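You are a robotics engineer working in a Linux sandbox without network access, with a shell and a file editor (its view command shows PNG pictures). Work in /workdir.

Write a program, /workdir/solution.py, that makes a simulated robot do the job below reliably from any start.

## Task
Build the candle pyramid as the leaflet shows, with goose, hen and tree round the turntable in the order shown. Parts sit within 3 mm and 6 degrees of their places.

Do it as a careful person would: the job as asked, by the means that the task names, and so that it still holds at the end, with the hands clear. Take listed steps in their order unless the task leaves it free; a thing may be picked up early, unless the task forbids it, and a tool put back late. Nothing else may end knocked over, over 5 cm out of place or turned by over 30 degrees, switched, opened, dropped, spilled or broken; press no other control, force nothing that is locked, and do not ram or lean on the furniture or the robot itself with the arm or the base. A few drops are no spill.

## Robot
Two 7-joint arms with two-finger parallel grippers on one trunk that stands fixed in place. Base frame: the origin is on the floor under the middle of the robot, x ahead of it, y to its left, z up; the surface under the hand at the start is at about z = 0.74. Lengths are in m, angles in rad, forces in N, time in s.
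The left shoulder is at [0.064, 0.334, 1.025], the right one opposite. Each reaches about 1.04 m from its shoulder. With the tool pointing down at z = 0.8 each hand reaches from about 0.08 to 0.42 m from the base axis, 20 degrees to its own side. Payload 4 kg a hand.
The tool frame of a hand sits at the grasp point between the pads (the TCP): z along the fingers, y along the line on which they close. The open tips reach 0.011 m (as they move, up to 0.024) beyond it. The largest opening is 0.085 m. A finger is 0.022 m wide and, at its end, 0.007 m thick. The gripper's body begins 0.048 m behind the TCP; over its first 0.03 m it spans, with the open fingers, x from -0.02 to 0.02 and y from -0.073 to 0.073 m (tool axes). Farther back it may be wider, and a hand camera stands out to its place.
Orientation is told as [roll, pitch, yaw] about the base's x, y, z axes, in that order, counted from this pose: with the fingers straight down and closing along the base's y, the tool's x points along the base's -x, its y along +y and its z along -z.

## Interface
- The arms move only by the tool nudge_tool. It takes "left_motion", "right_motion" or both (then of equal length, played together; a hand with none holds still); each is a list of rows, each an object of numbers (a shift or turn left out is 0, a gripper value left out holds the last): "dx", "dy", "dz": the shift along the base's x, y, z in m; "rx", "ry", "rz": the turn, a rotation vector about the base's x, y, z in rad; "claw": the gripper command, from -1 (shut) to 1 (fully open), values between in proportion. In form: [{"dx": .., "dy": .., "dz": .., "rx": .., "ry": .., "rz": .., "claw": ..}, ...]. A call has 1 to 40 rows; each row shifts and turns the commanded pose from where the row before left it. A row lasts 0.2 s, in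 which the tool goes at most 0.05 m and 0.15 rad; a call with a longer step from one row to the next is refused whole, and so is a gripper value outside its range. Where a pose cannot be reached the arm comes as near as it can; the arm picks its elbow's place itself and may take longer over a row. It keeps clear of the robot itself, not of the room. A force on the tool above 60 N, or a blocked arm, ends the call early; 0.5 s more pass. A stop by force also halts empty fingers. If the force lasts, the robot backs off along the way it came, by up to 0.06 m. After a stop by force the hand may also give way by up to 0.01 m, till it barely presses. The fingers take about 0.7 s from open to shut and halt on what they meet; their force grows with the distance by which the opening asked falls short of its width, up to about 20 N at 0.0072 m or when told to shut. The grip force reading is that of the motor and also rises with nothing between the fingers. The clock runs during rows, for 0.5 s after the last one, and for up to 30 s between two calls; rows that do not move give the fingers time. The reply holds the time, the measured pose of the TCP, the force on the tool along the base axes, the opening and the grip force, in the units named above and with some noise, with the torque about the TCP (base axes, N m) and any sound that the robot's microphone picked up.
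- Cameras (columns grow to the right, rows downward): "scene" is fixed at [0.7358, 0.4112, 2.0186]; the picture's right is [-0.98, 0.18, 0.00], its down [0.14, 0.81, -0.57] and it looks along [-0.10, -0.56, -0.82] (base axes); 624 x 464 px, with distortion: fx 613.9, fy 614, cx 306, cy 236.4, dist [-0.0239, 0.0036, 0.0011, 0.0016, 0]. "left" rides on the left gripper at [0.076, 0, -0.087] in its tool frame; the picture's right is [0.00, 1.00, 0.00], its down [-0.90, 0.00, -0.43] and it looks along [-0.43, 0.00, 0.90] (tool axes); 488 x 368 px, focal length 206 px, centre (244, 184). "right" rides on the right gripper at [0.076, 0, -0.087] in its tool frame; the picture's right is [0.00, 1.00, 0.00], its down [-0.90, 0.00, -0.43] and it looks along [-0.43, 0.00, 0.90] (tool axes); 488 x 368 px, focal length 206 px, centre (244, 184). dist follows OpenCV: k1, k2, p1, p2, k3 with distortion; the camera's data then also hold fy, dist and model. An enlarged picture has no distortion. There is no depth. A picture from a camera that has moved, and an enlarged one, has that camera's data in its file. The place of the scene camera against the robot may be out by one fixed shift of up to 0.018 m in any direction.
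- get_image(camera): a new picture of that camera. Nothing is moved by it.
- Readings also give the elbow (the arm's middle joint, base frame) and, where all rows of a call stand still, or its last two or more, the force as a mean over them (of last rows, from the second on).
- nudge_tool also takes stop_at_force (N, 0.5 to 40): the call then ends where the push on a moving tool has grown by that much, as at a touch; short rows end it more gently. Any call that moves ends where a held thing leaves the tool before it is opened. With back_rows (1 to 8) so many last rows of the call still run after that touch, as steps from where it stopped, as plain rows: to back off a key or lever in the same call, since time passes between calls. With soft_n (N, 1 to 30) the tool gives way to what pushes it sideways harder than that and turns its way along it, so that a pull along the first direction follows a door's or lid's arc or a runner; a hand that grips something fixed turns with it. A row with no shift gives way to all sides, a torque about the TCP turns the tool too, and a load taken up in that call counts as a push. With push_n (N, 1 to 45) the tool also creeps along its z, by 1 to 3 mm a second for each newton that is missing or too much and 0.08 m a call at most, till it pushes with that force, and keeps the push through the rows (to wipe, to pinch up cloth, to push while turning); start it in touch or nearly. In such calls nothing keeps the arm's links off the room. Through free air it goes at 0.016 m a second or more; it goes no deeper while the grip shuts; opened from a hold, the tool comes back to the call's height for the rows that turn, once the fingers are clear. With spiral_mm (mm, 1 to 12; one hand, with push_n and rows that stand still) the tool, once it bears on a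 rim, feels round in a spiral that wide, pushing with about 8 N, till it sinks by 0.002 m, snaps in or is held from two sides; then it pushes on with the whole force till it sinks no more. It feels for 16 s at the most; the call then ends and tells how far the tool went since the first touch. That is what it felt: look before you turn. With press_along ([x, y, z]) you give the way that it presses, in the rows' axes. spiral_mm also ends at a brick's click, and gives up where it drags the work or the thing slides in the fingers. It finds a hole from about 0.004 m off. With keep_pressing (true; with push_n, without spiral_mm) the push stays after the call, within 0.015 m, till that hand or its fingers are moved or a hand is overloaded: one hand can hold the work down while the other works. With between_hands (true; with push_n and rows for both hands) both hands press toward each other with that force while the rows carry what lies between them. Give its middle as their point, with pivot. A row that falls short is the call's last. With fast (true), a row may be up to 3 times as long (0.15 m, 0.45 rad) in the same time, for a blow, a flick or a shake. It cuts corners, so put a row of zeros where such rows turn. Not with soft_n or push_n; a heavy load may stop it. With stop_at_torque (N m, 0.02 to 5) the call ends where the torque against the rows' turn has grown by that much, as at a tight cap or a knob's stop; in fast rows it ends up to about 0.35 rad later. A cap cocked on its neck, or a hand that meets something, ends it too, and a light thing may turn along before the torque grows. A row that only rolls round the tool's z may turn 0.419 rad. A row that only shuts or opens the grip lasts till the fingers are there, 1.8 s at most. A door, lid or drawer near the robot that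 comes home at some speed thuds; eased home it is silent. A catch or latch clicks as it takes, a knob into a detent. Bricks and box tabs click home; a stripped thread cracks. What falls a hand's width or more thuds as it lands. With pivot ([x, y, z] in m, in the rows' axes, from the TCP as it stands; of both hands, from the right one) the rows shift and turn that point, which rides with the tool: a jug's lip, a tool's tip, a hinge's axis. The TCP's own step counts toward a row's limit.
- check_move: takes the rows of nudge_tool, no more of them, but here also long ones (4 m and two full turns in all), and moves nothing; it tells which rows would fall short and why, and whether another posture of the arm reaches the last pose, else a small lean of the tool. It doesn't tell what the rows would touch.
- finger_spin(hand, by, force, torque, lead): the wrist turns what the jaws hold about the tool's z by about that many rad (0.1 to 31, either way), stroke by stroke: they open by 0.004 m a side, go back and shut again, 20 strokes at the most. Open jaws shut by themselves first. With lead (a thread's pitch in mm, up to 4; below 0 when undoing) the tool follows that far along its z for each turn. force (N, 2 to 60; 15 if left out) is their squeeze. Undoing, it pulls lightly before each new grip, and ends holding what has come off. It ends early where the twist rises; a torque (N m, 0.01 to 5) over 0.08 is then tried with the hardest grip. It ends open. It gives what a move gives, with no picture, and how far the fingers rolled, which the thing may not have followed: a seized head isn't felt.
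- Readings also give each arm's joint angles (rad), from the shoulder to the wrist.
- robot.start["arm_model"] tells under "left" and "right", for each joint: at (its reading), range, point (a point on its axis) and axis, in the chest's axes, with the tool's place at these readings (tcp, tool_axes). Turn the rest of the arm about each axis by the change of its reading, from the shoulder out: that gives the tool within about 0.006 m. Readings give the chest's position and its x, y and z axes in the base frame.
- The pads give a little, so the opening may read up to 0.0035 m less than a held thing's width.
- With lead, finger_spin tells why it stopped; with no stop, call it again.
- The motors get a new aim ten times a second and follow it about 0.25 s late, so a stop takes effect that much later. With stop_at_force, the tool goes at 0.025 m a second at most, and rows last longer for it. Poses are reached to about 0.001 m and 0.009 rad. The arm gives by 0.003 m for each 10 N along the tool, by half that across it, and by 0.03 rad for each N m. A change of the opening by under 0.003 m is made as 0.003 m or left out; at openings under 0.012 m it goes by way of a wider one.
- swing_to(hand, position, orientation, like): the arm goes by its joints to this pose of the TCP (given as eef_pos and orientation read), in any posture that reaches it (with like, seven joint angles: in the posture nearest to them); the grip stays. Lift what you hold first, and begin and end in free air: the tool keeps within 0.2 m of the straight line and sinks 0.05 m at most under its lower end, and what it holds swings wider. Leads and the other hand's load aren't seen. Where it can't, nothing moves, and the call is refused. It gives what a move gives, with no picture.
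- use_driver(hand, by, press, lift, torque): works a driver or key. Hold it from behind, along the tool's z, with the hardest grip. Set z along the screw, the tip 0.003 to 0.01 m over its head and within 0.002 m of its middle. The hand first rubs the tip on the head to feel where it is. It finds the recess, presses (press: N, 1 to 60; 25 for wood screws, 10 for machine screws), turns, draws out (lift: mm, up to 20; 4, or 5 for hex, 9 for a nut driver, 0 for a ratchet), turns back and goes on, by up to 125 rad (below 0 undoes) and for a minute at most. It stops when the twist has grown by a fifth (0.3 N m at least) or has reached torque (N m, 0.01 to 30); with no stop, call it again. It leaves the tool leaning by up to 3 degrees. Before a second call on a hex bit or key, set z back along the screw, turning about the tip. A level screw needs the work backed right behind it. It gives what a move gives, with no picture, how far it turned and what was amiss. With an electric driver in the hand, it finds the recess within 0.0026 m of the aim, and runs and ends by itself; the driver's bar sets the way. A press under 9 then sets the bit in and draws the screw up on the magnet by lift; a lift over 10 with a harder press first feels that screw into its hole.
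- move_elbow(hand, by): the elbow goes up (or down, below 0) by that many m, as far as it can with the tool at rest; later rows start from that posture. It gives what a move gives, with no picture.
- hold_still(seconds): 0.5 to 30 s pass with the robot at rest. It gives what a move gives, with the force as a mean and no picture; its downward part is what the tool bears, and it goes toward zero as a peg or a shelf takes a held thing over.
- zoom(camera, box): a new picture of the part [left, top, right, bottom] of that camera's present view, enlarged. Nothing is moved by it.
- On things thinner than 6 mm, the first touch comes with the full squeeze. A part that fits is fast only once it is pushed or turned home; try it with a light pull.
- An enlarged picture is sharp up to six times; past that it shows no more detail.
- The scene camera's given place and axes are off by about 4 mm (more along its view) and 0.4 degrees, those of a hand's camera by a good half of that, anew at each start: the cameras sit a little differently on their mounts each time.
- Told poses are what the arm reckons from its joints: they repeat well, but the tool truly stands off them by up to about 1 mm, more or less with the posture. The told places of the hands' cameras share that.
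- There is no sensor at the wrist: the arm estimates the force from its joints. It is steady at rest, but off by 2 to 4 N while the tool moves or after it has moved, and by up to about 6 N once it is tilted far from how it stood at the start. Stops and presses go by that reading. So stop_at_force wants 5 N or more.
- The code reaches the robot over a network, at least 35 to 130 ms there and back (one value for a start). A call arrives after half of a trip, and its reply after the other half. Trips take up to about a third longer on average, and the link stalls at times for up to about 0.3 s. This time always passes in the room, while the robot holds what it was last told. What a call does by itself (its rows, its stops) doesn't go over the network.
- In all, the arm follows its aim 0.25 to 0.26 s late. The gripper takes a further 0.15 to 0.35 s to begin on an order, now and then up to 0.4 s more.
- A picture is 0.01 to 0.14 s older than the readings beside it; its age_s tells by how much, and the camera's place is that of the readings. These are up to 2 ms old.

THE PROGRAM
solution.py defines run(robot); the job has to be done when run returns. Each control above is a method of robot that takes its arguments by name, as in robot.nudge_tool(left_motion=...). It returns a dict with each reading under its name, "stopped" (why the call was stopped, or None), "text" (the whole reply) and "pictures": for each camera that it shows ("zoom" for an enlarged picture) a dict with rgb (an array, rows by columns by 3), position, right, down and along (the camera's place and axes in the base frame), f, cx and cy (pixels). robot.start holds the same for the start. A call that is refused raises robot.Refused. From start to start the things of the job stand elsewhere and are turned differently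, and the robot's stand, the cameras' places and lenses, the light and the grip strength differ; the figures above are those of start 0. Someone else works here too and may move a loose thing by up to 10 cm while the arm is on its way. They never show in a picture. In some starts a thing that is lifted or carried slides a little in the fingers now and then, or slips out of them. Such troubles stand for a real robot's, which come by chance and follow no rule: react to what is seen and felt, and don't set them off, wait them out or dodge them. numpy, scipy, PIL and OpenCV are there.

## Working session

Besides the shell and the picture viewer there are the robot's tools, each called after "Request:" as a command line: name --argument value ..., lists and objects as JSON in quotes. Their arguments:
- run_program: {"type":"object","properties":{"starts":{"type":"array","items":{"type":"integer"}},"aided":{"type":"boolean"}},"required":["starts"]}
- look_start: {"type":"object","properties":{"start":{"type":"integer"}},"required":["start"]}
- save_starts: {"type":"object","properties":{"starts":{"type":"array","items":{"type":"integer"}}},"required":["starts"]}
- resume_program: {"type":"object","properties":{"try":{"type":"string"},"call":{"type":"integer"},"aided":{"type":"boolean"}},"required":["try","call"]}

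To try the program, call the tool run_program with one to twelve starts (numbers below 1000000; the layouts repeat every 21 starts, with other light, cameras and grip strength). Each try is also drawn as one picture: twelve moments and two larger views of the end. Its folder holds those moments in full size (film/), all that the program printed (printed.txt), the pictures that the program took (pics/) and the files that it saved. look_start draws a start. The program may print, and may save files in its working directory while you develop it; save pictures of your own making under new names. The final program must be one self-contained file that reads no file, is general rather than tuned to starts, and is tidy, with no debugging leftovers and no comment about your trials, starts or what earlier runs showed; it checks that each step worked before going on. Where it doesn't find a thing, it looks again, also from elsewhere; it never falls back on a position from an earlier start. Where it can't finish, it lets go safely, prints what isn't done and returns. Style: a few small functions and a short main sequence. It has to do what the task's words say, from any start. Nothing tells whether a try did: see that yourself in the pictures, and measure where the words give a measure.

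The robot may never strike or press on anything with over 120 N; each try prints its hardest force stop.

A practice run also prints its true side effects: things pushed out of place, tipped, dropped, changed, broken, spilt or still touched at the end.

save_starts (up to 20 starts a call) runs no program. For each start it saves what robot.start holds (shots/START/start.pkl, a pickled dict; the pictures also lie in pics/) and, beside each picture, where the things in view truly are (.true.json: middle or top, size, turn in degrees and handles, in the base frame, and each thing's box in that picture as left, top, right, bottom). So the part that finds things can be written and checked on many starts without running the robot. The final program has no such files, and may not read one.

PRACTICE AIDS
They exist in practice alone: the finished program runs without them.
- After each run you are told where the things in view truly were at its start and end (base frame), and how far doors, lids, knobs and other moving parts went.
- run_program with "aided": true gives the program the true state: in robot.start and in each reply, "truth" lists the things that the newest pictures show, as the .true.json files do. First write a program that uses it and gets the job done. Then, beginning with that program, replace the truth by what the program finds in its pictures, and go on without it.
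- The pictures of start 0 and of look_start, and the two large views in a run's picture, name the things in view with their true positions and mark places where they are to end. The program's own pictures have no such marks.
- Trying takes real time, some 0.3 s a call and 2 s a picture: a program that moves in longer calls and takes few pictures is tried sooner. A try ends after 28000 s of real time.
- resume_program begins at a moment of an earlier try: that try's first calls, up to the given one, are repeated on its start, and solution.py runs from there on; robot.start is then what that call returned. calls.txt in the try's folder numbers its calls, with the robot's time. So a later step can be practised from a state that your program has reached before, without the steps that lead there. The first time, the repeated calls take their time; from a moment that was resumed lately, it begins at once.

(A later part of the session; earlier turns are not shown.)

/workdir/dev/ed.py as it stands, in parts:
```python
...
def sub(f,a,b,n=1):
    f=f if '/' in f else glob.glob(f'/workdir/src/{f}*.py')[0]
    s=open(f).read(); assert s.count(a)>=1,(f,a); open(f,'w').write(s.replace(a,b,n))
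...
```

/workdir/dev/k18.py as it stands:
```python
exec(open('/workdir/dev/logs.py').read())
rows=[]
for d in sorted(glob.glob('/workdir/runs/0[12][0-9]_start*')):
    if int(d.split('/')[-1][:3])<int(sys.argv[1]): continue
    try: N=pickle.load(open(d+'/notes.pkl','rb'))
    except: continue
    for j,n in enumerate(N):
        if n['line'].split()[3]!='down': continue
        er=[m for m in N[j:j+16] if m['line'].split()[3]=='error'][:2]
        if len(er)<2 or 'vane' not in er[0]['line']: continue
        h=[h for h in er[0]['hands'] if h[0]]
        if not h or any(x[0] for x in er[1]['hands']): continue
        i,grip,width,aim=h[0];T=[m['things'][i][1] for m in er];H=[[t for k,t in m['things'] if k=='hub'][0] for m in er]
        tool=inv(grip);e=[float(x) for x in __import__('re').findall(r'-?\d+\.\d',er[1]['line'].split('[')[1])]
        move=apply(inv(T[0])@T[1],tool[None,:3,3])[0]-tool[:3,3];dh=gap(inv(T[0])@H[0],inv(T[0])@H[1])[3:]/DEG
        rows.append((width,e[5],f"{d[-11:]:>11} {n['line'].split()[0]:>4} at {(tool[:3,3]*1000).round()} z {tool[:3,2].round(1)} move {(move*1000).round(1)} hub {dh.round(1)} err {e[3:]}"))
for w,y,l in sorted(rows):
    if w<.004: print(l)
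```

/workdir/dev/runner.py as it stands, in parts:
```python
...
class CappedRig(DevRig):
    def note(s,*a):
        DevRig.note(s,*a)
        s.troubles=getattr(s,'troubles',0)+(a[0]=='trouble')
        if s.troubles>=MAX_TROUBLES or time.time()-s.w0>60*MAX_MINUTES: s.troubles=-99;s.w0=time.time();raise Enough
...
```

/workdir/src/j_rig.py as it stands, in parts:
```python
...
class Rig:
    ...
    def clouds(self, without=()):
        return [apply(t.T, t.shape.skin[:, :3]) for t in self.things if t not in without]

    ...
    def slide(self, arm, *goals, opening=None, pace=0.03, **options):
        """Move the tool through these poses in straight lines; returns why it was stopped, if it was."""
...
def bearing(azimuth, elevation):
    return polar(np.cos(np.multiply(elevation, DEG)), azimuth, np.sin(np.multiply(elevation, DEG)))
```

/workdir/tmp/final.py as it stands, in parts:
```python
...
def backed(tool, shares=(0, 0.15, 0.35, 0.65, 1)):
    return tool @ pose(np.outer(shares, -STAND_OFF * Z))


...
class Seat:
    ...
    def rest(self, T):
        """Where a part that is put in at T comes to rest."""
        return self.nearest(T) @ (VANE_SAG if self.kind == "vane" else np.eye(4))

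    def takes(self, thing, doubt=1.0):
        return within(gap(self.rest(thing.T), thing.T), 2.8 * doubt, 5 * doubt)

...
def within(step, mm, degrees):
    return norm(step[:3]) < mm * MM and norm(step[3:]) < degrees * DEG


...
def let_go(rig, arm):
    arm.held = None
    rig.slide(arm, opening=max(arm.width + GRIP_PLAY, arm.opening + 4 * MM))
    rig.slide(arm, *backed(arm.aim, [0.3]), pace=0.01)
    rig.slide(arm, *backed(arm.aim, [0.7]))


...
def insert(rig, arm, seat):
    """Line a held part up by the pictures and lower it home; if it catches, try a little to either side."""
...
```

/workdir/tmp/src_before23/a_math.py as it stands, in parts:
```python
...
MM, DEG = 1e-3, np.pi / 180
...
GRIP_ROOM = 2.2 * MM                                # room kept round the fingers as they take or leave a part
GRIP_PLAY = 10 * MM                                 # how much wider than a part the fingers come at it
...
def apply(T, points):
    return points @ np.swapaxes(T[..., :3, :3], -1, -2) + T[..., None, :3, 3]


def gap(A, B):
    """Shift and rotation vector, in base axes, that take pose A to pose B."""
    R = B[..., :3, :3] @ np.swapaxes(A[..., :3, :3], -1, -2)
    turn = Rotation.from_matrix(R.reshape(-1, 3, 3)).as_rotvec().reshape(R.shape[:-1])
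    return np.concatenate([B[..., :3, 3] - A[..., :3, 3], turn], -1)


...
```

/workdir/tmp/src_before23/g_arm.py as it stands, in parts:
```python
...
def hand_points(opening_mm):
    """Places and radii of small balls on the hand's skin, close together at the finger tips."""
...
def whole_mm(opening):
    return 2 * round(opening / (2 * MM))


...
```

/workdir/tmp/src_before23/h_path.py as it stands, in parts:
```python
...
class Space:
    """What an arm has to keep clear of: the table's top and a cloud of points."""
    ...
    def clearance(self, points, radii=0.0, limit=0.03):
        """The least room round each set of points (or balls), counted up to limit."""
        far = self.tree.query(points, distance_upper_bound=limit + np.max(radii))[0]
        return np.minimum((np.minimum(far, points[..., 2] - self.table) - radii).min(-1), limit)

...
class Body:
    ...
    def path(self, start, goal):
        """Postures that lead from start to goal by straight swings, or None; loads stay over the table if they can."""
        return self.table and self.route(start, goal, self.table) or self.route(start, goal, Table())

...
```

```bash
cd /workdir && cat src/i_grasp.py
```

```text
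# ---------------------------------------------------------------- ways to hold the parts

def holds(point, width, tilts, cost=0.0, bites=(10,), across=Y, up=Z):
    """Grasps at a point of a part: they close along across and come from up, tilted about across.

    The bite is how far the finger tips reach past the point. Rows are tool pose, width and cost.
    """
    rows = []
    for tilt, side, bite in itertools.product(tilts, (1, -1), bites):
        y, z = side * unit(across), -pose(turn=unit(across) * tilt * DEG)[:3, :3] @ unit(up)
        tool = pose(np.multiply(point, MM) - z * (finger_tip(width * MM) - bite * MM),
                    axes=np.array([np.cross(y, z), y, z]).T)
        rows.append((tool, width * MM, cost + 0.06 * max(0, 7 - bite)))
    return rows


def nips(point, width, tilts, cost=0.0, depth=8, across=Y, up=Z):
    """Like holds, for a flat piece with this point on its top: the pads' lowest corner goes so deep down its sides."""
    rows, up = [], unit(up)
    pad = grid(np.linspace(-11, 11, 23) * MM, [0], finger_tip(width * MM) - np.arange(30) * MM)
    for tool, *rest in holds(point, width, tilts, cost, (7,), across, up):
        offsets = apply(tool, pad) - np.multiply(point, MM)
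        top = (offsets @ up).min() + depth * MM
        patch = offsets[offsets @ up < top].mean(0)
        rows.append((pose((patch @ up - top) * up - patch) @ tool, *rest))
    return rows


def rolled(degrees):
    """Closing line and way in of a grasp that is rolled about the part's x."""
    R = pose(turn=X * degrees * DEG)[:3, :3]
    return dict(across=R @ Y, up=R @ Z)


def tilts(low, high):
    return range(low, high + 1, 15)


def lying_holds(widths, past):
    """Grasps of a round part that lies on its side, at these places along it; the pads go so far past its axis."""
    return [row for z, width in widths.items()
            for row in nips((width / 2, 0, z), width, tilts(-60, 60), 1.5, width / 2 + past, up=X)]


def bird_holds():
    rows = holds((0, 0, 3), 22, tilts(90, 180), 1.5, (4,), X, Z) + holds((0, 0, 3), 22, tilts(-180, -90), 1.5, (4,), X, Z)
    for roll in (0, 12, -12, 22, -22, 32, -32, 45, -45, 65, -65, 90, -90):
        girth = np.hypot(16.8 * np.cos(roll * DEG), 17.8 * np.sin(roll * DEG))
        for x in (-1, -7):
            rows += holds((x, 0, 21), girth, tilts(-60, 60), 0.008 * abs(roll) - 0.03 * x, (6,), **rolled(roll))
    return rows


def awkward_bird_holds(kind):
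    """Shallow grasps from all round on any two spots of a bird that lie opposite each other."""
    skin = SHAPES[kind].skin
    a, b = np.random.default_rng(2).choice(skin[skin[:, 6] != OTHER], (2, 400000))
    middles, spans = (a + b)[:, :3] / 2 / MM, (a - b)[:, :3] / MM
    lines = unit(spans + 1e-9)
    square = np.minimum((a[:, 3:6] * lines).sum(1), -(b[:, 3:6] * lines).sum(1)) * (lines @ [0.3, 0.5, 0.8] > 0)
    best = np.argsort(-square)[:(square > 0.95).sum()]
    best = best[np.unique(np.round(np.c_[middles / 8, 2.2 * lines])[best], axis=0, return_index=True)[1]]
    return [row for k in best for row in holds(middles[k], norm(spans[k]), range(0, 360, 30), 3 + 20 * (1 - square[k]),
                                               (4,), lines[k], np.cross(lines[k], [0.1, 1, 0.01]))]


def vane_holds():
    rows = nips((14, 0, 0), 10.2, tilts(-45, 0), 1, up=-Z)
    rows += nips((14, 0, 10.5), 10.2, tilts(-60, 60), 0, 7.8) + nips((19, 0, 10.5), 10.2, tilts(-60, 60), 0.1, 7)
    for roll, x in itertools.product((90, -90), (17.5, 20)):
        rows += nips((x, -5.1 * np.sign(roll), 5.25), 10.5, tilts(-60, 60), 0.6, **rolled(roll))
    for point, up in (((0, -4.6, -13.5), (0, -0.9, 0.44)), ((0, -3.9, -13.5), -Y), ((0, 3.9, -13.5), Y)):
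        rows += nips(point, 7.8, tilts(-60, 60), 0.8, 6.5, X, up)
    rows += holds((0, 0, -14), 7.8, tilts(90, 270), 1, (6,))
    for x, cost in ((55, 1.4), (88, 1.8)):
        rows += holds((x, 0, 5), 2.5, range(0, 360, 20), cost, (8,), **rolled(BLADE_ROLL + 90))
    return rows


def awkward_vane_holds():
    """Shallow, far-out and cornerwise grasps, good enough to fetch a vane from where no other will do."""
    rows = []
    for roll, askew in itertools.product(range(0, 360, 90), (0, 32, 45, 58)):
        way, width = rolled(roll + askew), 8.35 * (np.cos(askew * DEG) + np.sin(askew * DEG)) + 2
        flat = [(1, 7, 2), (7, 5.5, 2), (14, 5, 2), (21, 5.5, 2)]
        cornerwise = [(x, width / 2 + past, 5.5 - 0.3 * past + 0.02 * abs(askew - 45)) for x in (11, 17) for past in (6.5, 8.5)]
        for x, depth, cost in cornerwise if askew else flat:
            rows += nips(way["up"] * width / 2 + (x, 0, 5.25), width, tilts(-60, 60), cost, depth, **way)
    for angle, side, z in itertools.product(range(0, 360, 15), (-7, 7), (-10, -14)):
        aside = pose(turn=X * angle * DEG)[:3, 1]
        rows += holds(z * Z + side * aside, 7.8, [angle], 2.5, (3.5,), X)
    return rows


def yoke_holds():
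    rows = []
    for y, cost in ((34, 0), (44, 0.2)):
        rows += nips((0, y, 12), 18, tilts(-75, 75), cost, 9, X) + nips((0, y, 0), 18, tilts(-75, 75), cost, 9, X, -Z)
    for across in polar(1, range(-75, 76, 15)):
        rows += nips((0, SOCKET_CIRCLE, 12), 29.8, tilts(-60, 60), 1, 9, across)
    return rows


def grasp_rows(kind):
    """A kind's grasps, and how many times a turn about its z repeats them."""
    if kind == "turntable":
        return sum((holds((0, 0, z), 8, tilts(0, 135), c) for z, c in ((70, 0), (105, 0.1), (148, 0.3))), []), 24
    if kind == "column":
        return (holds((0, 0, 64), 15.4, tilts(45, 135)) + holds((0, 0, 114.7), 19, tilts(0, 120), 0.3)
                + holds((0, 0, 14.5), 19, tilts(60, 180), 1) + lying_holds({14.5: 19, 64: 15.4, 114.7: 19}, 6)), 24
    if kind == "candle":
        standing = [holds((0, 0, z), 14, tilts(0, 180), c) for z, c in ((14, 0.5), (42, 0), (61, 0.1))]
        return sum(standing, []) + lying_holds(dict.fromkeys((9, 23, 37, 51, 63), 14), 4.1), 24
    if kind == "yoke":
        return yoke_holds(), 3
    if kind == "hub":
        knob = holds((0, 0, 42), 15.8, tilts(0, 105), 0, (6, 11)) + nips((0, 0, 47.5), 15.8, tilts(0, 75), 1, 6.3)
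        return knob + holds((0, 0, 17), 62, tilts(0, 180), 0.6, (7,)), 24
    if kind == "tree":
        crown = [holds((0, 0, 37), 26.8, tilts(0, 105), 0.008 * abs(r), (7,), **rolled(r)) for r in (0, 25, -25)]
        return sum(crown, []) + holds((0, 0, 3), 22, tilts(90, 180), 1.5, (4,)), 24
    if kind == "vane":
        return vane_holds(), 1
    return bird_holds(), 1


@functools.cache
def grasps_of(kind, awkward=False):
    """Tool poses in the part's frame, widths and costs of the grasps that suit it, and their symmetry."""
    rows, repeats = grasp_rows(kind)
    if awkward:
        rows += awkward_vane_holds() if kind == "vane" else awkward_bird_holds(kind) if kind in ("goose", "hen") else []
    skin = SHAPES[kind].skin[:, :3]
    space = Space(-1, [skin])

    def suits(tool, width, _):
        local, tip = apply(inv(tool), skin), finger_tip(width)
        between = (abs(local - (tip - 0.019) * Z) < [0.011, width / 2 + GRIP_PLAY, 0.019]).all(1)
        points, radii = hand_points(whole_mm(width + GRIP_PLAY))
        return (between.any() and abs(local[between, 1]).max() < width / 2 + 0.7 * MM
                and space.clearance(apply(backed(tool), points), radii).min() > GRIP_ROOM)

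    tools, widths, costs = map(np.array, zip(*[row for row in rows if suits(*row)]))
    return tools, widths, costs, yawed(np.arange(repeats) * 2 * np.pi / repeats)


def backed(tool, shares=(0, 0.15, 0.35, 0.65, 1)):
    return tool @ pose(np.outer(shares, -STAND_OFF * Z))


class Access:
    """What it costs an arm to get at tool poses (a row of them for each grasp) and to lift from there.

    The costs start out hopeful; settle checks the best pose of one row in full.
    """

    def __init__(self, arm, space, tools, widths, lift, costs=0.0, rooms=GRIP_ROOM):
        self.arm, self.space, self.tools, self.widths, self.lift = arm, space, tools, widths, lift
        self.cost, self.posture, self.rooms = np.full(tools.shape[:2], np.inf), {}, np.broadcast_to(rooms, len(tools))
        free = norm(tools[..., :3, 3] - arm.lengths[2] * tools[..., :3, 2] - arm.shoulder) < arm.lengths[:2].sum()
        free[free] = space.clearance(apply(tools[free], WRIST_BALLS[:, :3]), WRIST_BALLS[:, 3], 0.004) > 0.003
        for k in np.nonzero(free.any(1))[0]:
            points, radii = (v[::23] for v in hand_points(whole_mm(widths[k] + GRIP_PLAY)))
            free[k, free[k]] = space.clearance(apply(tools[k, free[k]], points), radii, 0.003) > self.rooms[k]
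        if free.any():
            self.cost[free] = self.postures(tools[free])[1].min(1)
        self.cost += costs

    def postures(self, tools):
        q, cost = self.arm.postures(tools)
        return q, cost + 0.12 * abs(q - self.arm.q).max(-1)

    def settle(self, k):
        """Check the best pose of row k; returns whether that had been done before."""
        m = self.cost[k].argmin()
        if (k, m) in self.posture:
            return True
        tool, (points, radii) = self.tools[k, m], hand_points(whole_mm(self.widths[k] + GRIP_PLAY))
        way = np.vstack([backed(tool), pose(np.outer((0.15, 0.4, 0.7, 1), self.lift)) @ tool])
        caught = self.space.between_fingers(tool, self.widths[k], 0.7 * self.rooms[k])
        room = 0 if caught else self.space.clearance(apply(way, points), radii, 0.01).min()
        (q,), (cost,) = self.postures(tool[None])
        for j in np.argsort(cost)[:3] if room > self.rooms[k] else ():
            postures, ok = self.arm.follow(q[j], way[[0, 4, 8]])
            balls = self.arm.balls(postures)[:2]
            if (np.isfinite(cost[j]) and ok.all() and self.space.clearance(*balls).min() > 0.006
                    and self.arm.mount_room(*balls).min() > TRAVEL_ROOM):
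                self.cost[k, m] += cost[j] - cost.min() + 60 * (0.01 - room) + np.maximum(0.3 - postures[:, 3], 0).sum()
                self.posture[k, m] = postures
                return False
        self.cost[k, m] = np.inf
        return False

    def cheapest(self):
        """The row with the cheapest pose that holds up when checked in full, or None."""
        while np.isfinite(self.cost).any():
            if self.settle(k := self.cost.min(1).argmin()):
                return k
        return None

    def best(self, k):
        """Index, tool pose and postures (at the part, backed off, lifted) of row k's best pose."""
        m = self.cost[k].argmin()
        return m, self.tools[k, m], self.posture[k, m]


class Choice:
    """The cheapest of several Accesses, grasp by grasp."""

    def __init__(self, options):
        self.options, self.cost = options, np.stack([option.cost.min(1) for option in options], 1)

    def settle(self, k):
        option = self.options[n := self.cost[k].argmin()]
        done, self.cost[k, n] = option.settle(k), option.cost[k].min()
        return done

    def best(self, k):
        return (n := self.cost[k].argmin()), *self.options[n].best(k)


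class Holding:
    """Stands in for an Access where the part is in the hand already, by the last of the grasps."""

    def __init__(self, count):
        self.cost = np.where(np.arange(count) == count - 1, 0, np.inf)[:, None]

    def settle(self, _):
        return True


class Exchange:
    """What it costs to pass a part from each grasp to each other one, checked in full as it is asked for."""

    def __init__(self, tools, widths, turns):
        self.tools, self.widths, self.turns, self.checked = tools, widths, turns, {}
        self.takers = turns @ tools[:, None]
        balls = np.vstack([WRIST_BALLS[[0, 2, 4]], [[0, 0, -0.07, 0.03], [0, 0, -0.02, 0.02], [0, 0, 0.012, 0.011]]])
        places = apply(self.takers, balls[:, :3])
        self.cost = np.empty((len(tools),) + self.takers.shape[:2])
        for k, tool in enumerate(tools):
            room = (norm(places[:, :, None] - apply(tool, balls[:, :3])[:, None]) - balls[:, 3] - balls[:, 3:]).min((2, 3))
            facing = self.takers[..., :3, 2] @ tool[:3, 2]
            self.cost[k] = np.where((room > 0) & (facing < 0.4), 0.4 * (1 + facing) + 25 * np.maximum(0.03 - room, 0), np.inf)

    def settle(self, k, j):
        m = self.cost[k, j].argmin()
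        if (k, j, m) in self.checked:
            return True
        (giver, _), (taker, radii) = (hand_points(whole_mm(self.widths[i] + GRIP_PLAY)) for i in (k, j))
        wrist = (WRIST_BALLS[:, None, :3] + WRIST_BALLS[:, 3, None, None] * BALL[:100]).reshape(-1, 3)
        space = Space(-1, [apply(backed(self.tools[k], (0, 0.4, 1)), np.vstack([giver, wrist])).reshape(-1, 3)])
        way = backed(self.takers[j, m], (0, 0.4, 1))
        room = min(space.clearance(apply(way, taker), radii).min(),
                   space.clearance(apply(way, WRIST_BALLS[:, :3]), WRIST_BALLS[:, 3]).min())
        self.cost[k, j, m] += 30 * (0.03 - room) if room > HANDS_ROOM else np.inf
        self.checked[k, j, m] = True
        return False


def cheapest_chain(first, last, costs, exchange, passes):
    """The grasps, one after the other, that take a part from first to last with so many passes; and their cost."""
    for _ in range(2500):
        totals, steps = [first.cost.min(1) + costs], exchange.cost.min(2) + costs if passes else None
        for _ in range(passes):
            totals.append((totals[-1][:, None] + steps).min(0))
        end = totals[-1] + last.cost.min(1)
        chain = [end.argmin()]
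        if np.isinf(end[chain[0]]):
            break
        for total in totals[-2::-1]:
            chain.insert(0, (total + steps[:, chain[0]]).argmin())
        if first.settle(chain[0]) and last.settle(chain[-1]) and all(map(exchange.settle, chain, chain[1:]) if passes else ()):
            return end.min(), chain
    return np.inf, None
```

```bash
cd /workdir && cat src/j_rig.py; sed -n 562,626p src/k_task.py
```

```text
# ---------------------------------------------------------------- moving and looking

SHORT = "it fell short"


class Trouble(Exception):
    """A step did not go as planned."""


class Refusal(Trouble):
    """The robot would not make a move, or not all of it."""


class Rig:
    """The robot, and the things known to be round it."""

    def __init__(self, robot):
        self.robot, self.table, self.things = robot, Table(), []
        self.headroom, self.leads, self.part, self.setbacks = 0.0, [], None, 0
        self.arms = [Arm(robot.start, side) for side in ("left", "right")]
        self.scene = Camera("scene", 12 * MM, 0.5 * DEG)
        self.lenses = {name: dict(picture) for name, picture in robot.start["pictures"].items()}

    def call(self, control, **arguments):
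        try:
            reply = getattr(self.robot, control)(**arguments)
        except self.robot.Refused as refusal:
            raise Refusal(f"{control} was refused: {refusal}") from None
        for arm in self.arms:
            if f"{arm.side}_eef_pos" in reply:
                arm.read(reply)
        for arm in self.arms:
            if (thing := arm.held) and (arm.opening < SHUT or "left the tool" in (reply.get("stopped") or "")):
                arm.aim = arm.T
                arm.read(self.robot.nudge_tool(**{f"{arm.side}_motion": [{"claw": -1}]}))
                if arm.opening < SHUT:
                    arm.held = None
                    if not self.other(arm).held:
                        self.forget(thing)
                        raise Trouble(f"the {thing.kind} slipped out of the {arm.side} hand")
        return reply

    def forget(self, thing):
        """Give up the belief in a thing's pose, and in what stood on it; its place is where to look first."""
        for rider in self.riders(thing):
            self.forget(rider)
        self.things.remove(thing)
        self.leads.append(np.r_[thing.T[:2, 3], self.table.height + 0.02])

    def riders(self, anchor):
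        return [thing for thing in self.things if thing.seat and thing.seat.anchor is anchor]

    def place(self, thing, T):
        """Believe a thing to be at T, with all that stands on it."""
        for rider in self.riders(thing):
            self.place(rider, T @ inv(thing.T) @ rider.T)
        thing.T = T
        for arm in self.arms:
            if arm.held is thing:
                arm.grip = inv(arm.T) @ T

    def holder(self):
        return next((arm for arm in self.arms if arm.held), None)

    def other(self, arm):
        return self.arms[arm is self.arms[0]]

    def clouds(self, without=()):
        return [apply(t.T, t.shape.skin[:, :3]) for t in self.things if t not in without]

    def body(self, arm, space=None):
        """The arm as it is now, in this space or else among everything as it is now."""
        space = space or Space(self.table.height + self.headroom, self.clouds([arm.held]) + [self.other(arm).cloud()])
        if arm.held:
            return Body(arm, space, load=apply(arm.grip, arm.held.shape.skin[:, :3]), table=self.table)
        return Body(arm, space)

    def swing(self, arm, path):
        for start, goal in zip([arm.q] + path, path):
            self.stride(arm, start, goal)

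    def stride(self, arm, start, goal):
        """Go from one posture to another, in swings that the robot accepts and that keep the tool near a straight line."""
        tools = arm.forward(np.linspace(start, goal, 21))[0]
        way, T = tools[:, :3, 3], tools[-1]
        angles = Rotation.from_matrix(T[:3, :3] @ TOOL_DOWN).as_euler("xyz")
        try:
            if norm(way - np.linspace(way[0], way[-1], 21)).max() > 0.15 or way[:, 2].min() < way[[0, -1], 2].min() - 0.03:
                raise Refusal("the way bends too much")
            stopped = self.call("swing_to", hand=arm.side, position=T[:3, 3].tolist(), orientation=angles.tolist(),
                                like=goal.tolist())["stopped"]
            arm.aim = arm.T if stopped else T
        except Refusal:
            self.note("refused")
            if abs(goal - start).max() > 0.25:
                self.stride(arm, start, (start + goal) / 2)
                return self.stride(arm, (start + goal) / 2, goal)
            if (stopped := self.slide(arm, T, pace=0.02)) == SHORT:
                raise
        if stopped:
            raise Trouble(f"the {arm.side} arm was stopped on its way: {stopped}")

    def slide(self, arm, *goals, opening=None, pace=0.03, **options):
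        """Move the tool through these poses in straight lines; returns why it was stopped, if it was."""
        rows, poses = [], (arm.aim,) + goals
        for start, goal in zip(poses, goals):
            step = gap(start, goal)
            count = int(max(norm(step[:3]) / pace, norm(step[3:]) / (4 * pace))) + 1
            rows += [dict(zip(("dx", "dy", "dz", "rx", "ry", "rz"), (step / count).tolist())) for _ in range(count)]
        if opening is not None:
            rows = rows or [{}]
            rows[0]["claw"] = float(np.clip(2 * opening / FULL_OPENING - 1, -1, 1))
        for first in range(0, len(rows), 40):
            stopped = self.call("nudge_tool", **{f"{arm.side}_motion": rows[first:first + 40]}, **options)["stopped"]
            if stopped:
                break
        if not stopped and norm(gap(arm.T, poses[-1])[:3]) > 5 * MM:
            stopped = SHORT
        arm.aim = arm.T if stopped else poses[-1]
        return stopped

    def frame(self, arm):
        """The whole view that a hand's camera (or, with no arm, the scene's) has now, without its picture."""
        camera = arm.camera if arm else self.scene
        view = View(self.lenses[camera.name], camera)
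        view.told = arm.T @ HAND_CAMERA if arm else view.told
        return view

    def snap(self, arm, points=None):
        """A picture from a hand's camera or the scene's, enlarged to frame these points."""
        whole = self.frame(arm)
        low, high = np.zeros(2), whole.size.astype(float)
        if points is not None:
            pixels = np.clip(whole.project(points)[0], 0, whole.size)
            half = whole.size / 2 * np.clip((np.ptp(pixels, axis=0) / whole.size).max(), 1 / 6, 1)
            middle = np.clip((pixels.min(0) + pixels.max(0)) / 2, half, whole.size - half)
            low, high = middle - half, middle + half
        reply = self.call("zoom", camera=whole.camera.name, box=np.r_[low, high].round(1).tolist())
        return View(reply["pictures"]["zoom"], whole.camera, body_of(self.arms), points is not None)

    def pictures(self, thing, points, arms):
        """Pictures of these points by the scene's camera and those arms' that have some of a thing in sight."""
        marks, views = apply(thing.T, probes_of(thing.kind)[0][0][:40]), []
        for arm in (*arms, None):
            whole, others = self.frame(arm), [t for t in self.things if t is not thing]
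            seen = whole.shows(whole.project(marks)[0]) & in_sight(whole.T[:3, 3], marks, others, body_of(self.arms))
            views += [self.snap(arm, points)] if seen.mean() > 0.15 else []
        return views

    def evidence(self, views):
        return Evidence(views, self.things, self.table)

    def note(self, *_):
        pass

    def in_the_way(self, arm, cloud, room=ARMS_ROOM):
        return self.body(arm, Space(-1, [cloud])).gap(arm.q[None], room + MM)[0] < room

    def go(self, arm, goal, onward=(), meeting=False, swept=()):
        """Swing an arm to a posture; unless they meet, the other makes way for that, the onward ones and swept clouds."""
        other, taken = self.other(arm), np.vstack([arm.cloud(q) for q in (goal, *onward)] + list(swept))
        path = None if not meeting and self.in_the_way(other, taken) else self.body(arm).path(arm.q, goal)
        if not path and not meeting:
            self.park(other, taken)
            path = not self.in_the_way(other, taken, ARMS_ROOM / 3) and self.body(arm).path(arm.q, goal)
        if not path:
            raise Trouble(f"no way was found for the {arm.side} arm")
        self.swing(arm, path)

    def hiding(self, arm, q):
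        """What share of the workplace an arm hides from the scene's camera in each of these postures."""
        eye, along = (np.array(self.lenses["scene"][key]) for key in ("position", "along"))
        middle = self.things[0].T[:3, 3] if self.things else eye + along * (TABLE - eye[2]) / along[2]
        marks = [polar(radius, np.arange(0, 360, 36), z) for radius, z in ((0.08, 0), (0.08, 0.2), (0.25, 0), (0.45, 0))]
        return crossing(eye, middle + np.vstack(marks), *arm.balls(q)[:2]).any(2).mean(1)

    def travel(self, arm, tools, costs=0.0, taken=None, shyness=0.0):
        """Take the tool to the best of these poses that is clear of the taken space; False if it can get to none."""
        body = self.body(arm)
        q, cost = arm.postures(tools)
        cost = cost + np.reshape(costs, (-1, 1)) + 0.4 * abs(q - arm.q).max(-1)
        order = np.argsort(cost, axis=None)[:min(2400, np.isfinite(cost).sum())]
        if shyness:
            order = order[np.argsort(cost.flat[order] + shyness * self.hiding(arm, q.reshape(-1, 7)[order]))]
        kept = self.body(arm, Space(-1, [self.other(arm).cloud() if taken is None else taken]))
        tries = 0
        for batch in np.array_split(order, len(order) // 24 + 1) if len(order) else ():
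            goals, ok = arm.follow(q.reshape(-1, 7)[batch], tools[batch // q.shape[1]])
            ok &= (body.room(goals) > TRAVEL_ROOM) & (kept.gap(goals, ARMS_ROOM + MM) > ARMS_ROOM)
            if ok.any():
                with contextlib.suppress(Refusal):
                    if path := body.path(arm.q, goals[ok][0]):
                        self.swing(arm, path)
                        return True
                if (tries := tries + 1) > 3:
                    break
        return False

    def park(self, arm, taken=None):
        """Take an arm to where it hides little from the scene's camera: back and up, or with a load over the table."""
        places = arm.shoulder + polar(0.36, np.sign(arm.shoulder[1]) * np.arange(-40, 101, 20), 0.1)
        if arm.held:
            places = self.table.cells(arm.shoulder, 0.9, 0.1, [0.2])
            places = places[self.table.margin(places) > 0.1]
        turns = pose(turn=np.outer((0, -0.6), Y))[:, None] @ yawed(np.arange(0, 360, 30) * DEG)
        tools = pose(places[:, None, None], axes=turns[..., :3, :3] @ TOOL_DOWN).reshape(-1, 4, 4)
        eye, along = (np.array(self.lenses["scene"][key]) for key in ("position", "along"))
        ways = unit((self.things[0].T[:3, 3] - eye) if self.things else along)
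        aside = np.arccos(unit(tools[:, :3, 3] - 0.15 * tools[:, :3, 2] - eye) @ ways)
        return self.travel(arm, tools, 8 * np.maximum(0.55 - aside, 0), taken, shyness=12)

    def park_both(self):
        """Park both arms; one that the other hemmed in gets a second turn."""
        for arm in [arm for arm in self.arms if not self.park(arm)]:
            self.park(arm)

    def meeting(self, giver, tool, width):
        """Postures in which the giver holds its part out and the other hand stands off a grasp of it."""
        taker = self.other(giver)
        places = self.table.cells(giver.shoulder, 0.95, 0.02, np.arange(0.1, 0.37, 0.02))
        odds = (0.001 + np.clip(self.table.margin(places), 0, 0.14)) ** 2 * (1e-6 + (norm(places - taker.shoulder) < 0.95))
        places = CHANCE.choice(places, 6000, p=odds / odds.sum())
        parts = pose(places, axes=Rotation.random(len(places), CHANCE).as_matrix())
        tools = [parts @ inv(giver.grip), parts @ tool]
        options = [arm.postures(T) for arm, T in zip((giver, taker), tools)]
        costs = [cost + 0.2 * abs(q - arm.q).max(-1) for arm, (q, cost) in zip((giver, taker), options)]
        total = costs[0].min(1) + costs[1].min(1) + 4 * (places[:, 2] - self.table.height)
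        total += 20 * np.maximum(0.14 - self.table.margin(places), 0)
        space = Space(self.table.height, self.clouds([giver.held]))
        load = apply(giver.grip, giver.held.shape.skin[:, :3])
        bodies = Body(giver, space, load=load), Body(taker, space, width + GRIP_PLAY)
        for i in np.argsort(total)[:min(300, np.isfinite(total).sum())]:
            found = [arm.follow(q[i, cost[i].argmin()], backed(T[i], (0, 1)))
                     for arm, (q, _), cost, T in zip((giver, taker), options, costs, tools)]
            if all(ok.all() and body.room(q).min() > TRAVEL_ROOM for body, (q, ok) in zip(bodies, found)):
                (a, radii), (b, _) = (arm.balls(q[:1])[:2] for arm, (q, _) in zip((giver, taker), found))
                if (norm(a[0, :18, None] - b[0]) - radii[:18, None] - radii).min() > 0.03:
                    return found[0][0][0], found[1][0]
        raise Trouble(f"no place was found to pass the {giver.held.kind} from hand to hand")


def viewpoints(target, distance, ways, raised=15):
    """Tool poses whose camera sees the target from these directions, a little above the picture's middle."""
    ways = unit(np.atleast_2d(ways))
    across = unit(np.cross(Z, ways) + 1e-6 * Y)
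    eyes = pose(target + distance * ways, axes=np.stack([across, np.cross(across, ways), -ways], -1))
    rolls = yawed(np.arange(0, 360, 30) * DEG) @ pose(turn=-raised * DEG * X) @ inv(HAND_CAMERA)
    return (eyes[:, None] @ rolls).reshape(-1, 4, 4)


def bearing(azimuth, elevation):
    return polar(np.cos(np.multiply(elevation, DEG)), azimuth, np.sin(np.multiply(elevation, DEG)))
        grown = [apply(away @ t.T, t.shape.skin[:, :3] + 5 * MM * bool(t.seat) * t.shape.skin[:, 3:6]) for t in things]
        part.cramped = bool(early) and not fetch(rig, [Thing(part.kind, away @ part.T)], grown)
    return part.cramped


def plan(rig, kind):
    """The next action on the cheapest way of bringing a part of this kind to a free seat, or None."""
    holder, seats = rig.holder(), free_seats(rig, kind)
    parts = [holder.held] if holder else [thing for thing in all_of(rig, kind) if not thing.seat]
    if not seats or not parts:
        return None
    tools, widths, costs, turns = grasps_of(kind)
    failures = min(3, max(rig.setbacks, *(part.failures for part in parts)))
    costs = costs + 0.5 * failures * CHANCE.random(len(costs))
    rooms = np.full(len(tools), GRIP_ROOM)
    if holder:
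        tools, widths = np.vstack([tools, [inv(holder.grip)]]), np.r_[widths, holder.width]
        costs, rooms = np.r_[costs, 0], np.r_[rooms, GRIP_ROOM / 2]
    anchor, places = seats[0].anchor, np.vstack([seat.poses() for seat in seats])
    carried = [part for part in parts if holder or norm(gap(anchor.T, part.T)[:2]) < 0.12]
    spins = np.r_[0, np.arange(-180, 180, 20) + 10 * CHANCE.random() + 5] * DEG
    spins = spins[:len(spins) if anchor.kind in ROTORS and kind != "hub" else 1]

    @functools.cache
    def space(*without, angle=0.0):
        turning = [anchor] + rig.riders(anchor)
        turned = [apply(about(anchor.T, angle) @ t.T, t.shape.skin[:, :3]) for t in turning]
        return Space(rig.table.height, rig.clouds(list(without) + turning) + turned)

    @functools.cache
    def first(arm):
        if holder:
            return Holding(len(tools))
        return Choice([Access(arm, space(part), part.T @ turns @ tools[:, None], widths, lift_of(part), handicap(rig, part))
                       for part in parts])

    @functools.cache
    def last(arm, count):
        return Choice([Access(arm, space(*carried, angle=a), about(anchor.T, a) @ places @ tools[:, None], widths,
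                              anchor.T[:3, 2] * (seats[0].depth + HOVER), bool(a) * (SPIN_COST + 0.25 * abs(a)), rooms)
                       for a in spins[:count]])

    exchange, best = functools.cache(lambda: Exchange(tools, widths, turns)), (np.inf,)
    for count in sorted({1, len(spins)}):
        for passes, arm in itertools.product(range(3 if failures else 2), [holder] if holder else rig.arms):
            end, extra = rig.other(arm) if passes % 2 else arm, passes * PASS_COST
            if best[0] > extra + (count > 1) * (np.inf if holder and np.isfinite(best[0]) else SPIN_COST):
                cost, chain = cheapest_chain(first(arm), last(end, count), costs, exchange() if passes else None, passes)
                best = min(best, (cost + extra, arm, last(end, count), chain), key=lambda b: b[0])
    if np.isinf(best[0]):
        if holder:
            return functools.partial(set_down, rig, holder)
        return recover(rig, parts) or next(filter(None, (freeing(rig, part) for part in parts if part.failures)), None)
    cost, arm, ending, chain = best
    turn, index, *goal = ending.best(chain[-1])
    rig.note("plan", kind, cost, arm.side, chain, widths[chain], spins[turn] / DEG)
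    if turn:
        return spinning(rig, anchor, spins[turn]) or holder and functools.partial(set_down, rig, holder)
    if not holder:
        n, _, *start = first(arm).best(chain[0])
        return functools.partial(pick, rig, arm, parts[n], widths[chain[0]], *start)
    if len(chain) > 1:
        taker = exchange().takers[chain[1], exchange().cost[chain[0], chain[1]].argmin()]
        return functools.partial(hand_over, rig, arm, widths[chain[1]], taker)
    return functools.partial(put, rig, arm, seats[index // seats[0].repeats], *goal)
```

```bash
cd /workdir && export OPENBLAS_NUM_THREADS=1 && python3 dev/k18.py 17 | cut -c1-170
```

```text
020_start28  670 at [103.  -6.   2.] z [-0.9  0.4  0.3] move [ -0.5  -8.7 -10.3] hub [-1.2  3.1  2.3] err [-0.0, 2.7, -5.5]
024_start24  721 at [ 67. -10.  -2.] z [-0.6  0.6  0.4] move [ 0.  -5.6 -8.7] hub [2.7 3.9 0.6] err [0.1, 2.1, -5.4]
020_start28  615 at [105.   3.   7.] z [-1.  -0.1 -0.1] move [  1.9  -8.4 -10.5] hub [ 1.1 -0.  -0.3] err [-0.2, 2.6, -3.9]
021_start33  735 at [101.   7.  10.] z [-0.9 -0.4 -0.3] move [  1.   -7.9 -11.1] hub [-0.5  2.5  0.8] err [0.1, 3.1, -3.9]
019_start31  894 at [70. -7.  0.] z [-0.9  0.4  0.3] move [-0.4 -4.7 -6.1] hub [ 0.4  1.1 -0.3] err [-0.4, 2.7, -3.6]
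017_start37  711 at [105.  -2.   4.] z [-1.   0.1  0.1] move [ 0.7 -5.4 -9.7] hub [-0.2  1.6  0.1] err [0.5, 3.0, -3.4]
019_start56  678 at [93. 14. 13.] z [-0.3 -0.8 -0.5] move [ 2.2 -5.7 -9.3] hub [0.7 2.3 0.1] err [0.4, 2.8, -3.1]
019_start56  742 at [99. 12. 12.] z [-0.6 -0.7 -0.4] move [ 1.3 -3.  -6.6] hub [0.3 1.1 0.4] err [-0.3, 2.8, -2.9]
021_start33  613 at [99.  9. 12.] z [-0.7 -0.6 -0.4] move [ 3.2 -6.7 -8.8] hub [ 0.7 -0.7 -0.1] err [0.1, 2.7, -2.9]
022_start39 1060 at [108.  -3.   3.] z [-1.   0.2  0.1] move [ 1.1 -3.9 -8.1] hub [ 0.6  0.1 -0.1] err [-0.1, 2.9, -2.5]
022_start21 1130 at [96. 14. 13.] z [-0.6 -0.7 -0.4] move [ 2.1 -5.3 -8.7] hub [ 1.1  1.9 -0.5] err [-0.0, 2.2, -2.4]
024_start25  614 at [98.  8. 12.] z [-0.7 -0.6 -0.4] move [ 1.9 -3.2 -6.8] hub [-0.1  0.2 -0. ] err [-0.4, 3.0, -2.2]
019_start56  804 at [103.   8.   9.] z [-0.9 -0.4 -0.3] move [  2.8  -4.2 -12.1] hub [-0.3  2.9 -0.8] err [-0.3, 3.0, -2.1]
020_start29  710 at [94. 12. 14.] z [-0.4 -0.8 -0.5] move [  3.2  -3.9 -10.5] hub [0.3 0.4 1.4] err [1.1, 3.2, -2.1]
019_start31  699 at [101.   8.  10.] z [-0.9 -0.4 -0.3] move [ 1.8 -4.8 -9.7] hub [ 0.8  1.1 -0.2] err [-0.7, 3.0, -2.0]
024_start25  775 at [99. 10. 12.] z [-0.6 -0.7 -0.4] move [  2.6  -1.4 -13.3] hub [-1.1  2.8 -0.1] err [0.2, 3.3, -1.8]
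024_start65  606 at [94. 14. 14.] z [-0.3 -0.8 -0.5] move [ 1.7 -3.4 -7.5] hub [ 0.7  0.9 -0. ] err [0.0, 3.1, -1.8]
024_start25  658 at [99. 11. 12.] z [-0.6 -0.7 -0.4] move [ 1.8 -2.6 -7.3] hub [ 0.8  0.4 -0.7] err [-0.5, 3.3, -1.7]
017_start35  708 at [66. 13. 13.] z [-0.6 -0.6 -0.4] move [ 3.1 -4.5 -7.9] hub [ 2.1  2.8 -0.1] err [2.5, 3.1, -1.6]
019_start53  679 at [103.  -7.   0.] z [-0.9  0.4  0.3] move [ 0.7 -1.3 -6.5] hub [ 0.3 -0.   0.4] err [0.2, 2.9, -1.6]
021_start40  564 at [55. 15. 14.] z [-0.  -0.8 -0.5] move [ 1.5 -1.2 -2.6] hub [0.1 0.  0.1] err [-0.1, 2.8, -1.6]
021_start40  617 at [71. -2.  4.] z [-1.   0.2  0.1] move [ 0.2 -2.1 -4.5] hub [ 0.1  0.6 -0.1] err [0.5, 3.0, -1.6]
022_start21 1054 at [99. 11. 12.] z [-0.6 -0.6 -0.4] move [ 1.7 -1.4 -7.3] hub [-0. -0. -0.] err [-0.2, 3.0, -1.5]
021_start34  702 at [60. 15. 14.] z [-0.4 -0.8 -0.5] move [ 4.  -1.6 -8.1] hub [-1.3  1.2  0.7] err [1.7, 3.4, -1.3]
021_start40  661 at [99. 12. 12.] z [-0.6 -0.6 -0.4] move [ 2.8 -4.2 -7.9] hub [ 1.7 -1.4 -0.6] err [0.3, 3.2, -1.1]
024_start24  604 at [68. 13. 13.] z [-0.7 -0.6 -0.4] move [ 2.6 -1.6 -5.1] hub [ 0.7 -0.7  0.1] err [1.1, 3.2, -1.1]
021_start33  571 at [88. 13. 14.] z [ 0.  -0.8 -0.5] move [ 1.7 -1.2 -5.7] hub [-0.1  0.2  0. ] err [2.0, 3.3, -1.0]
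019_start31  608 at [54. 16. 14.] z [-0.  -0.9 -0.5] move [ 1.9 -1.3 -3.2] hub [ 0.2 -0.1  0. ] err [1.2, 3.5, -0.9]
022_start39  961 at [54. 14. 14.] z [-0.  -0.9 -0.5] move [ 2.3 -1.8 -4.4] hub [ 0.2  0.9 -0.1] err [1.0, 3.3, -0.9]
020_start27  688 at [67. 14. 12.] z [-0.6 -0.6 -0.4] move [ 2.6 -3.  -8.4] hub [ 1.7  1.2 -0.3] err [1.1, 3.0, -0.8]
020_start29  665 at [55. 15. 14.] z [-0.  -0.8 -0.5] move [ 1.9 -0.5 -3.3] hub [0.1 0.  0.1] err [-0.7, 3.2, -0.7]
024_start65  708 at [94. 15. 14.] z [-0.3 -0.8 -0.5] move [  2.7  -2.5 -10.8] hub [-1.   1.1 -0.2] err [1.8, 3.2, -0.7]
019_start31  655 at [99. 12. 11.] z [-0.6 -0.7 -0.4] move [  2.5  -1.3 -15. ] hub [ 1.4  3.  -0.3] err [0.3, 3.5, -0.5]
020_start27  632 at [56. 15. 14.] z [ 0.  -0.8 -0.5] move [ 2.3 -1.2 -2.3] hub [ 1.3 -1.1  0.8] err [-0.3, 3.1, -0.5]
024_start24  653 at [103.   7.   9.] z [-0.9 -0.4 -0.3] move [ 1.1 -1.5 -5.8] hub [ 0.1  0.1 -0.1] err [0.2, 3.1, -0.5]
022_start39 1012 at [94. 14. 14.] z [-0.4 -0.8 -0.5] move [ 1.9 -0.4 -6.1] hub [-0.7  0.2  0.1] err [0.3, 3.6, -0.4]
024_start65  652 at [103.   7.  10.] z [-0.9 -0.4 -0.3] move [ 2.5 -2.  -6.4] hub [ 0.9 -0.3  0. ] err [0.2, 3.4, -0.4]
021_start33  663 at [104.  -3.   4.] z [-1.   0.2  0.1] move [ 1.7 -2.1 -6. ] hub [ 0.2 -1.1 -0.2] err [-0.3, 3.6, -0.2]
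021_start38  592 at [99. 11. 11.] z [-0.6 -0.6 -0.4] move [ 0.9 -1.  -5.4] hub [-0.1 -0.2  0.1] err [-0.1, 3.3, -0.2]
022_start21 1007 at [94. 13. 13.] z [-0.3 -0.8 -0.5] move [ 1.8 -0.4 -4. ] hub [ 0.1 -0.6  0. ] err [-0.8, 3.3, -0.2]
017_start37  653 at [106.   4.   7.] z [-1.  -0.1 -0.1] move [ 1.2 -0.2 -5.8] hub [-0.2  0.1 -0. ] err [0.2, 3.1, -0.1]
021_start34  651 at [61. 13. 12.] z [-0.3 -0.8 -0.4] move [ 1.9  0.1 -6. ] hub [-0.6  0.6  0.2] err [3.3, 3.9, -0.1]
024_start25  704 at [103.  -1.   3.] z [-1.   0.1  0.1] move [ 0.4 -1.9 -6.3] hub [ 0.3 -0.3 -0.3] err [0.3, 3.6, -0.1]
022_start39 1115 at [88. 14. 14.] z [-0.  -0.8 -0.5] move [ 2.   0.2 -3.8] hub [ 0.2 -0.3 -0. ] err [0.0, 3.4, 0.0]
017_start35  756 at [88. 16. 15.] z [-0.  -0.8 -0.5] move [ 1.2  0.1 -4.9] hub [0.1 0.1 0.1] err [1.2, 3.4, 0.1]
019_start53  735 at [88. 16. 16.] z [-0.  -0.8 -0.5] move [ 1.6  0.9 -3.1] hub [0.4 0.1 0.1] err [1.0, 3.5, 0.1]
022_start30  790 at [88. 13. 13.] z [-0.  -0.9 -0.5] move [ 2.1 -0.  -4.4] hub [-0.5 -1.   0.3] err [2.2, 3.1, 0.2]
019_start53  807 at [61. 15. 16.] z [-0.4 -0.8 -0.5] move [ 3.2  1.8 -6.5] hub [1.2 3.7 0.4] err [1.8, 3.6, 0.5]
021_start38  650 at [102.  12.  14.] z [-0.3 -0.8 -0.5] move [  2.5   0.4 -11.8] hub [ 1.4  3.1 -0.8] err [1.2, 2.8, 0.5]
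021_start40  722 at [66. 11. 12.] z [-0.7 -0.6 -0.4] move [ 1.2 -1.7 -3. ] hub [ 1.  -2.6 -0.9] err [-0.0, 3.1, 0.5]
020_start28  568 at [88. 11. 14.] z [-0.  -0.8 -0.5] move [ 1.5 -3.  -6.5] hub [0.1 0.6 0.2] err [-0.5, 2.9, 0.6]
022_start30  855 at [90. 14. 14.] z [-0.1 -0.8 -0.5] move [  2.6  -1.4 -12. ] hub [ 1.9  3.4 -2.1] err [-0.1, 3.7, 0.8]
```

```bash
cd /workdir && grep -n "takes" src/*.py; sed -n '/^def fill_seats/,/^def /p' src/l_survey.py; grep -n "GRIP_PLAY =\|GRIP_ROOM =\|STAND_OFF =\|GRIP_PLAY,.*=" src/*.py; sed -n '/^def hand_points/,/^class /p' src/g_arm.py | head -40
```

```text
src/a_math.py:48:    """4 x 4 poses from places and either rotation vectors or axes; takes stacks as well."""
src/f_find.py:180:        """For each pose, the matrix that takes points riding with it to one view's padded pixels times their depth."""
src/h_path.py:5:LEVERS = np.array([0.8, 0.8, 0.5, 0.6, 0.3, 0.33, 0.1])     # about how far a joint's turn of 1 rad takes the hand
src/k_task.py:9:# How far a part goes into (or over) what takes it, and how many turns about its z are as good.
src/k_task.py:44:    def takes(self, thing, doubt=1.0):
src/k_task.py:101:# How far what takes a part may be from where it is believed to be: three shifts (mm) and three turns (degrees).
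src/k_task.py:268:    if not seat.takes(thing):
src/k_task.py:305:        if seat.takes(thing):
src/l_survey.py:84:            thing.seat = seat if seat.takes(thing, 1.4) else None
def fill_seats(rig, views):
    """Add the missing parts that are seen to sit in their seats."""
    for kind in STEPS:
        while rig.part and kind in missing(rig) and (seats := free_seats(rig, kind)):
            seen = [(judge(kind, [seat.rest(seat.poses()[0])], rig.evidence(views)), seat) for seat in seats]
            worth = [likeness(rig, t, views_of(t, views)) * within(seat.error(t.T), 12, 20) for t, seat in seen]
            thing, seat = seen[np.argmax(worth)]
            rig.note("seat", thing, worth, seat.error(thing.T))
            if max(worth) < SURE + 0.05:
                break
            if likeness(rig, Thing(kind, seat.rest(thing.T)), views_of(thing, views)) > max(worth) - 0.1:
                thing.T = seat.rest(thing.T)
            thing.seat = seat if seat.takes(thing, 1.4) else None
            rig.things.append(thing)


def take_stock(rig, views, centre, radius):
src/a_math.py:24:GRIP_ROOM = 2.2 * MM                                # room kept round the fingers as they take or leave a part
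src/a_math.py:25:GRIP_PLAY = 10 * MM                                 # how much wider than a part the fingers come at it
src/a_math.py:26:STAND_OFF = 0.055                                   # how far back from a part the hand stops to look
def hand_points(opening_mm):
    """Places and radii of small balls on the hand's skin, close together at the finger tips."""
    shape = hand_shape(opening_mm)
    points = np.vstack([shape.corners, shape.skin[:, :3]])
    size = np.select([points[:, 2] > 0.002, points[:, 2] > -0.04], [0.003, 0.005], 0.009)
    keep = np.unique(np.c_[np.round(points / size[:, None]), size], axis=0, return_index=True)[1]
    return points[keep], 0.7 * (size[keep] - 0.003)


def whole_mm(opening):
    return 2 * round(opening / (2 * MM))


WRIST_BALLS = np.array([[0, 0, -0.115, 0.043], [0, 0, -0.145, 0.046], [0, 0, -0.175, 0.046], [0, 0, -0.21, 0.046],
                        [0.08, 0, -0.1, 0.034], [0.05, 0, -0.115, 0.025],
                        [0.056, 0.024, -0.166, 0.027], [0.056, -0.024, -0.166, 0.027]])


class Arm:
```

```bash
cd /workdir && cp -r src tmp/src_before25 && python3 - <<'E'
import sys; sys.path.insert(0,'dev')
from ed import sub
sub('k_task','''    def takes(self, thing, doubt=1.0):
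        return within(gap(self.rest(thing.T), thing.T), 2.8 * doubt, 5 * doubt)
''','''    def takes(self, thing, doubt=1.0):
        """Whether a part sits well. A vane can swing in its hole, and is at first held to a stricter bearing."""
        strict = 1.7 if self.kind == "vane" and thing.failures < 2 else 1
        return within(gap(self.rest(thing.T), thing.T) * [1, 1, 1, 1, 1, strict], 2.8 * doubt, 5 * doubt)
''')
sub('k_task','''def let_go(rig, arm):
    arm.held = None
    rig.slide(arm, opening=max(arm.width + GRIP_PLAY, arm.opening + 4 * MM))
''','''def let_go(rig, arm, play=GRIP_PLAY):
    arm.held = None
    rig.slide(arm, opening=max(arm.width + play, arm.opening + 4 * MM))
''')
sub('k_task','''def release(rig, arm, seat):
    """Leave a part in its seat, and count it as placed unless the pictures show otherwise."""
    thing = arm.held
    let_go(rig, arm)
''','''def leeway(rig, arm):
    """How far to open from a seated part. A blade sags when it is let go, and must not come to rest on a finger."""
    space = Space(rig.table.height, rig.clouds([arm.held]))
    for play in np.array([30, 24, 18] if arm.width < 4 * MM else []) * MM:
        points, radii = hand_points(whole_mm(arm.width + play))
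        if space.clearance(apply(backed(arm.aim), points), radii, 0.01).min() > 2 * GRIP_ROOM:
            return play
    return GRIP_PLAY


def release(rig, arm, seat):
    """Leave a part in its seat, and count it as placed unless the pictures show otherwise."""
    thing = arm.held
    rig.note("leeway", leeway(rig, arm) / MM)
    let_go(rig, arm, leeway(rig, arm))
''')
E
sed -n '/^class Space/,/^class Body/p' src/h_path.py; sed -n '/^def gap/,/^def /p' src/a_math.py; sed -n '/^def hand_shape/,/^def hand_points/p' src/g_arm.py; cat dev/runner.py
```

```text
class Space:
    """What an arm has to keep clear of: the table's top and a cloud of points."""

    def __init__(self, table, clouds):
        self.table, self.tree = table, cKDTree(np.vstack(clouds), balanced_tree=False)

    def clearance(self, points, radii=0.0, limit=0.03):
        """The least room round each set of points (or balls), counted up to limit."""
        far = self.tree.query(points, distance_upper_bound=limit + np.max(radii))[0]
        return np.minimum((np.minimum(far, points[..., 2] - self.table) - radii).min(-1), limit)

    def between_fingers(self, tool, width, margin):
        """Whether anything lies in the space that the fingers sweep as they shut to this width."""
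        half = np.array([0.011, (width + GRIP_PLAY) / 2 + 0.007, 0.02])
        middle = tool @ pose((finger_tip(width) - half[2]) * Z)
        near = self.tree.data[self.tree.query_ball_point(middle[:3, 3], norm(half + 2 * MM))]
        return (abs(apply(inv(middle), near)) < half + margin).all(1).any()


class Body:
def gap(A, B):
    """Shift and rotation vector, in base axes, that take pose A to pose B."""
    R = B[..., :3, :3] @ np.swapaxes(A[..., :3, :3], -1, -2)
    turn = Rotation.from_matrix(R.reshape(-1, 3, 3)).as_rotvec().reshape(R.shape[:-1])
    return np.concatenate([B[..., :3, 3] - A[..., :3, 3], turn], -1)


def moved(T, step):
def hand_shape(opening_mm):
    half, tip = opening_mm / 2, finger_tip(opening_mm * MM) / MM
    solids = block((-20, 20), (-19, 19), (-80, -48), OTHER, spacing=4)
    solids += block((-30, 30), (-42, 42), (-105, -74), OTHER, 8, spacing=6)
    solids += block((-57, -36), (-19, 19), (-117, -80), OTHER, spacing=6)
    for side in (np.array([1, 1]), np.array([-1, 1])):
        inner, outer = np.array([half + 7.8, tip - 44.6]), np.array([half + 25.7, tip - 51])
        elbow = np.array([54.5 + 7.6 * half / 42.5, -63 - 24 * half / 42.5])
        solids += block((-11, 11), sorted(side[0] * np.array([half, half + 7])), (tip - 37.5, tip), OTHER)
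        solids += link(side * (half + 7, tip - 24), side * outer, 6, 13.5) + link(side * inner, side * outer, 6, 13.5)
        solids += link(side * (12.7, -76.6), side * inner, 6, 19.5) + link(side * outer, side * elbow, 6, 13.5)
        solids += link(side * (30.6, -83), side * elbow, 6, 10)
    return Shape(solids)


@functools.cache
def hand_points(opening_mm):
import os
os.environ['OPENBLAS_NUM_THREADS']='1'
exec(open('/workdir/dev/lib.py').read())
import traceback
class Enough(Exception): pass
class CappedRig(DevRig):
    def note(s,*a):
        DevRig.note(s,*a)
        s.troubles=getattr(s,'troubles',0)+(a[0]=='trouble')
        if s.troubles>=MAX_TROUBLES or time.time()-s.w0>60*MAX_MINUTES: s.troubles=-99;s.w0=time.time();raise Enough
MAX_TROUBLES,MAX_MINUTES=7,75
def run(robot):
    rig=CappedRig(Rec(robot));rig.w0=time.time()
    try:
        build(rig);rig.note('end',undone(rig))
        print('undone',undone(rig))
    except Enough: print('cut short; undone',undone(rig))
    except Exception: traceback.print_exc(file=sys.stdout)
    finally: rig.dump()
```

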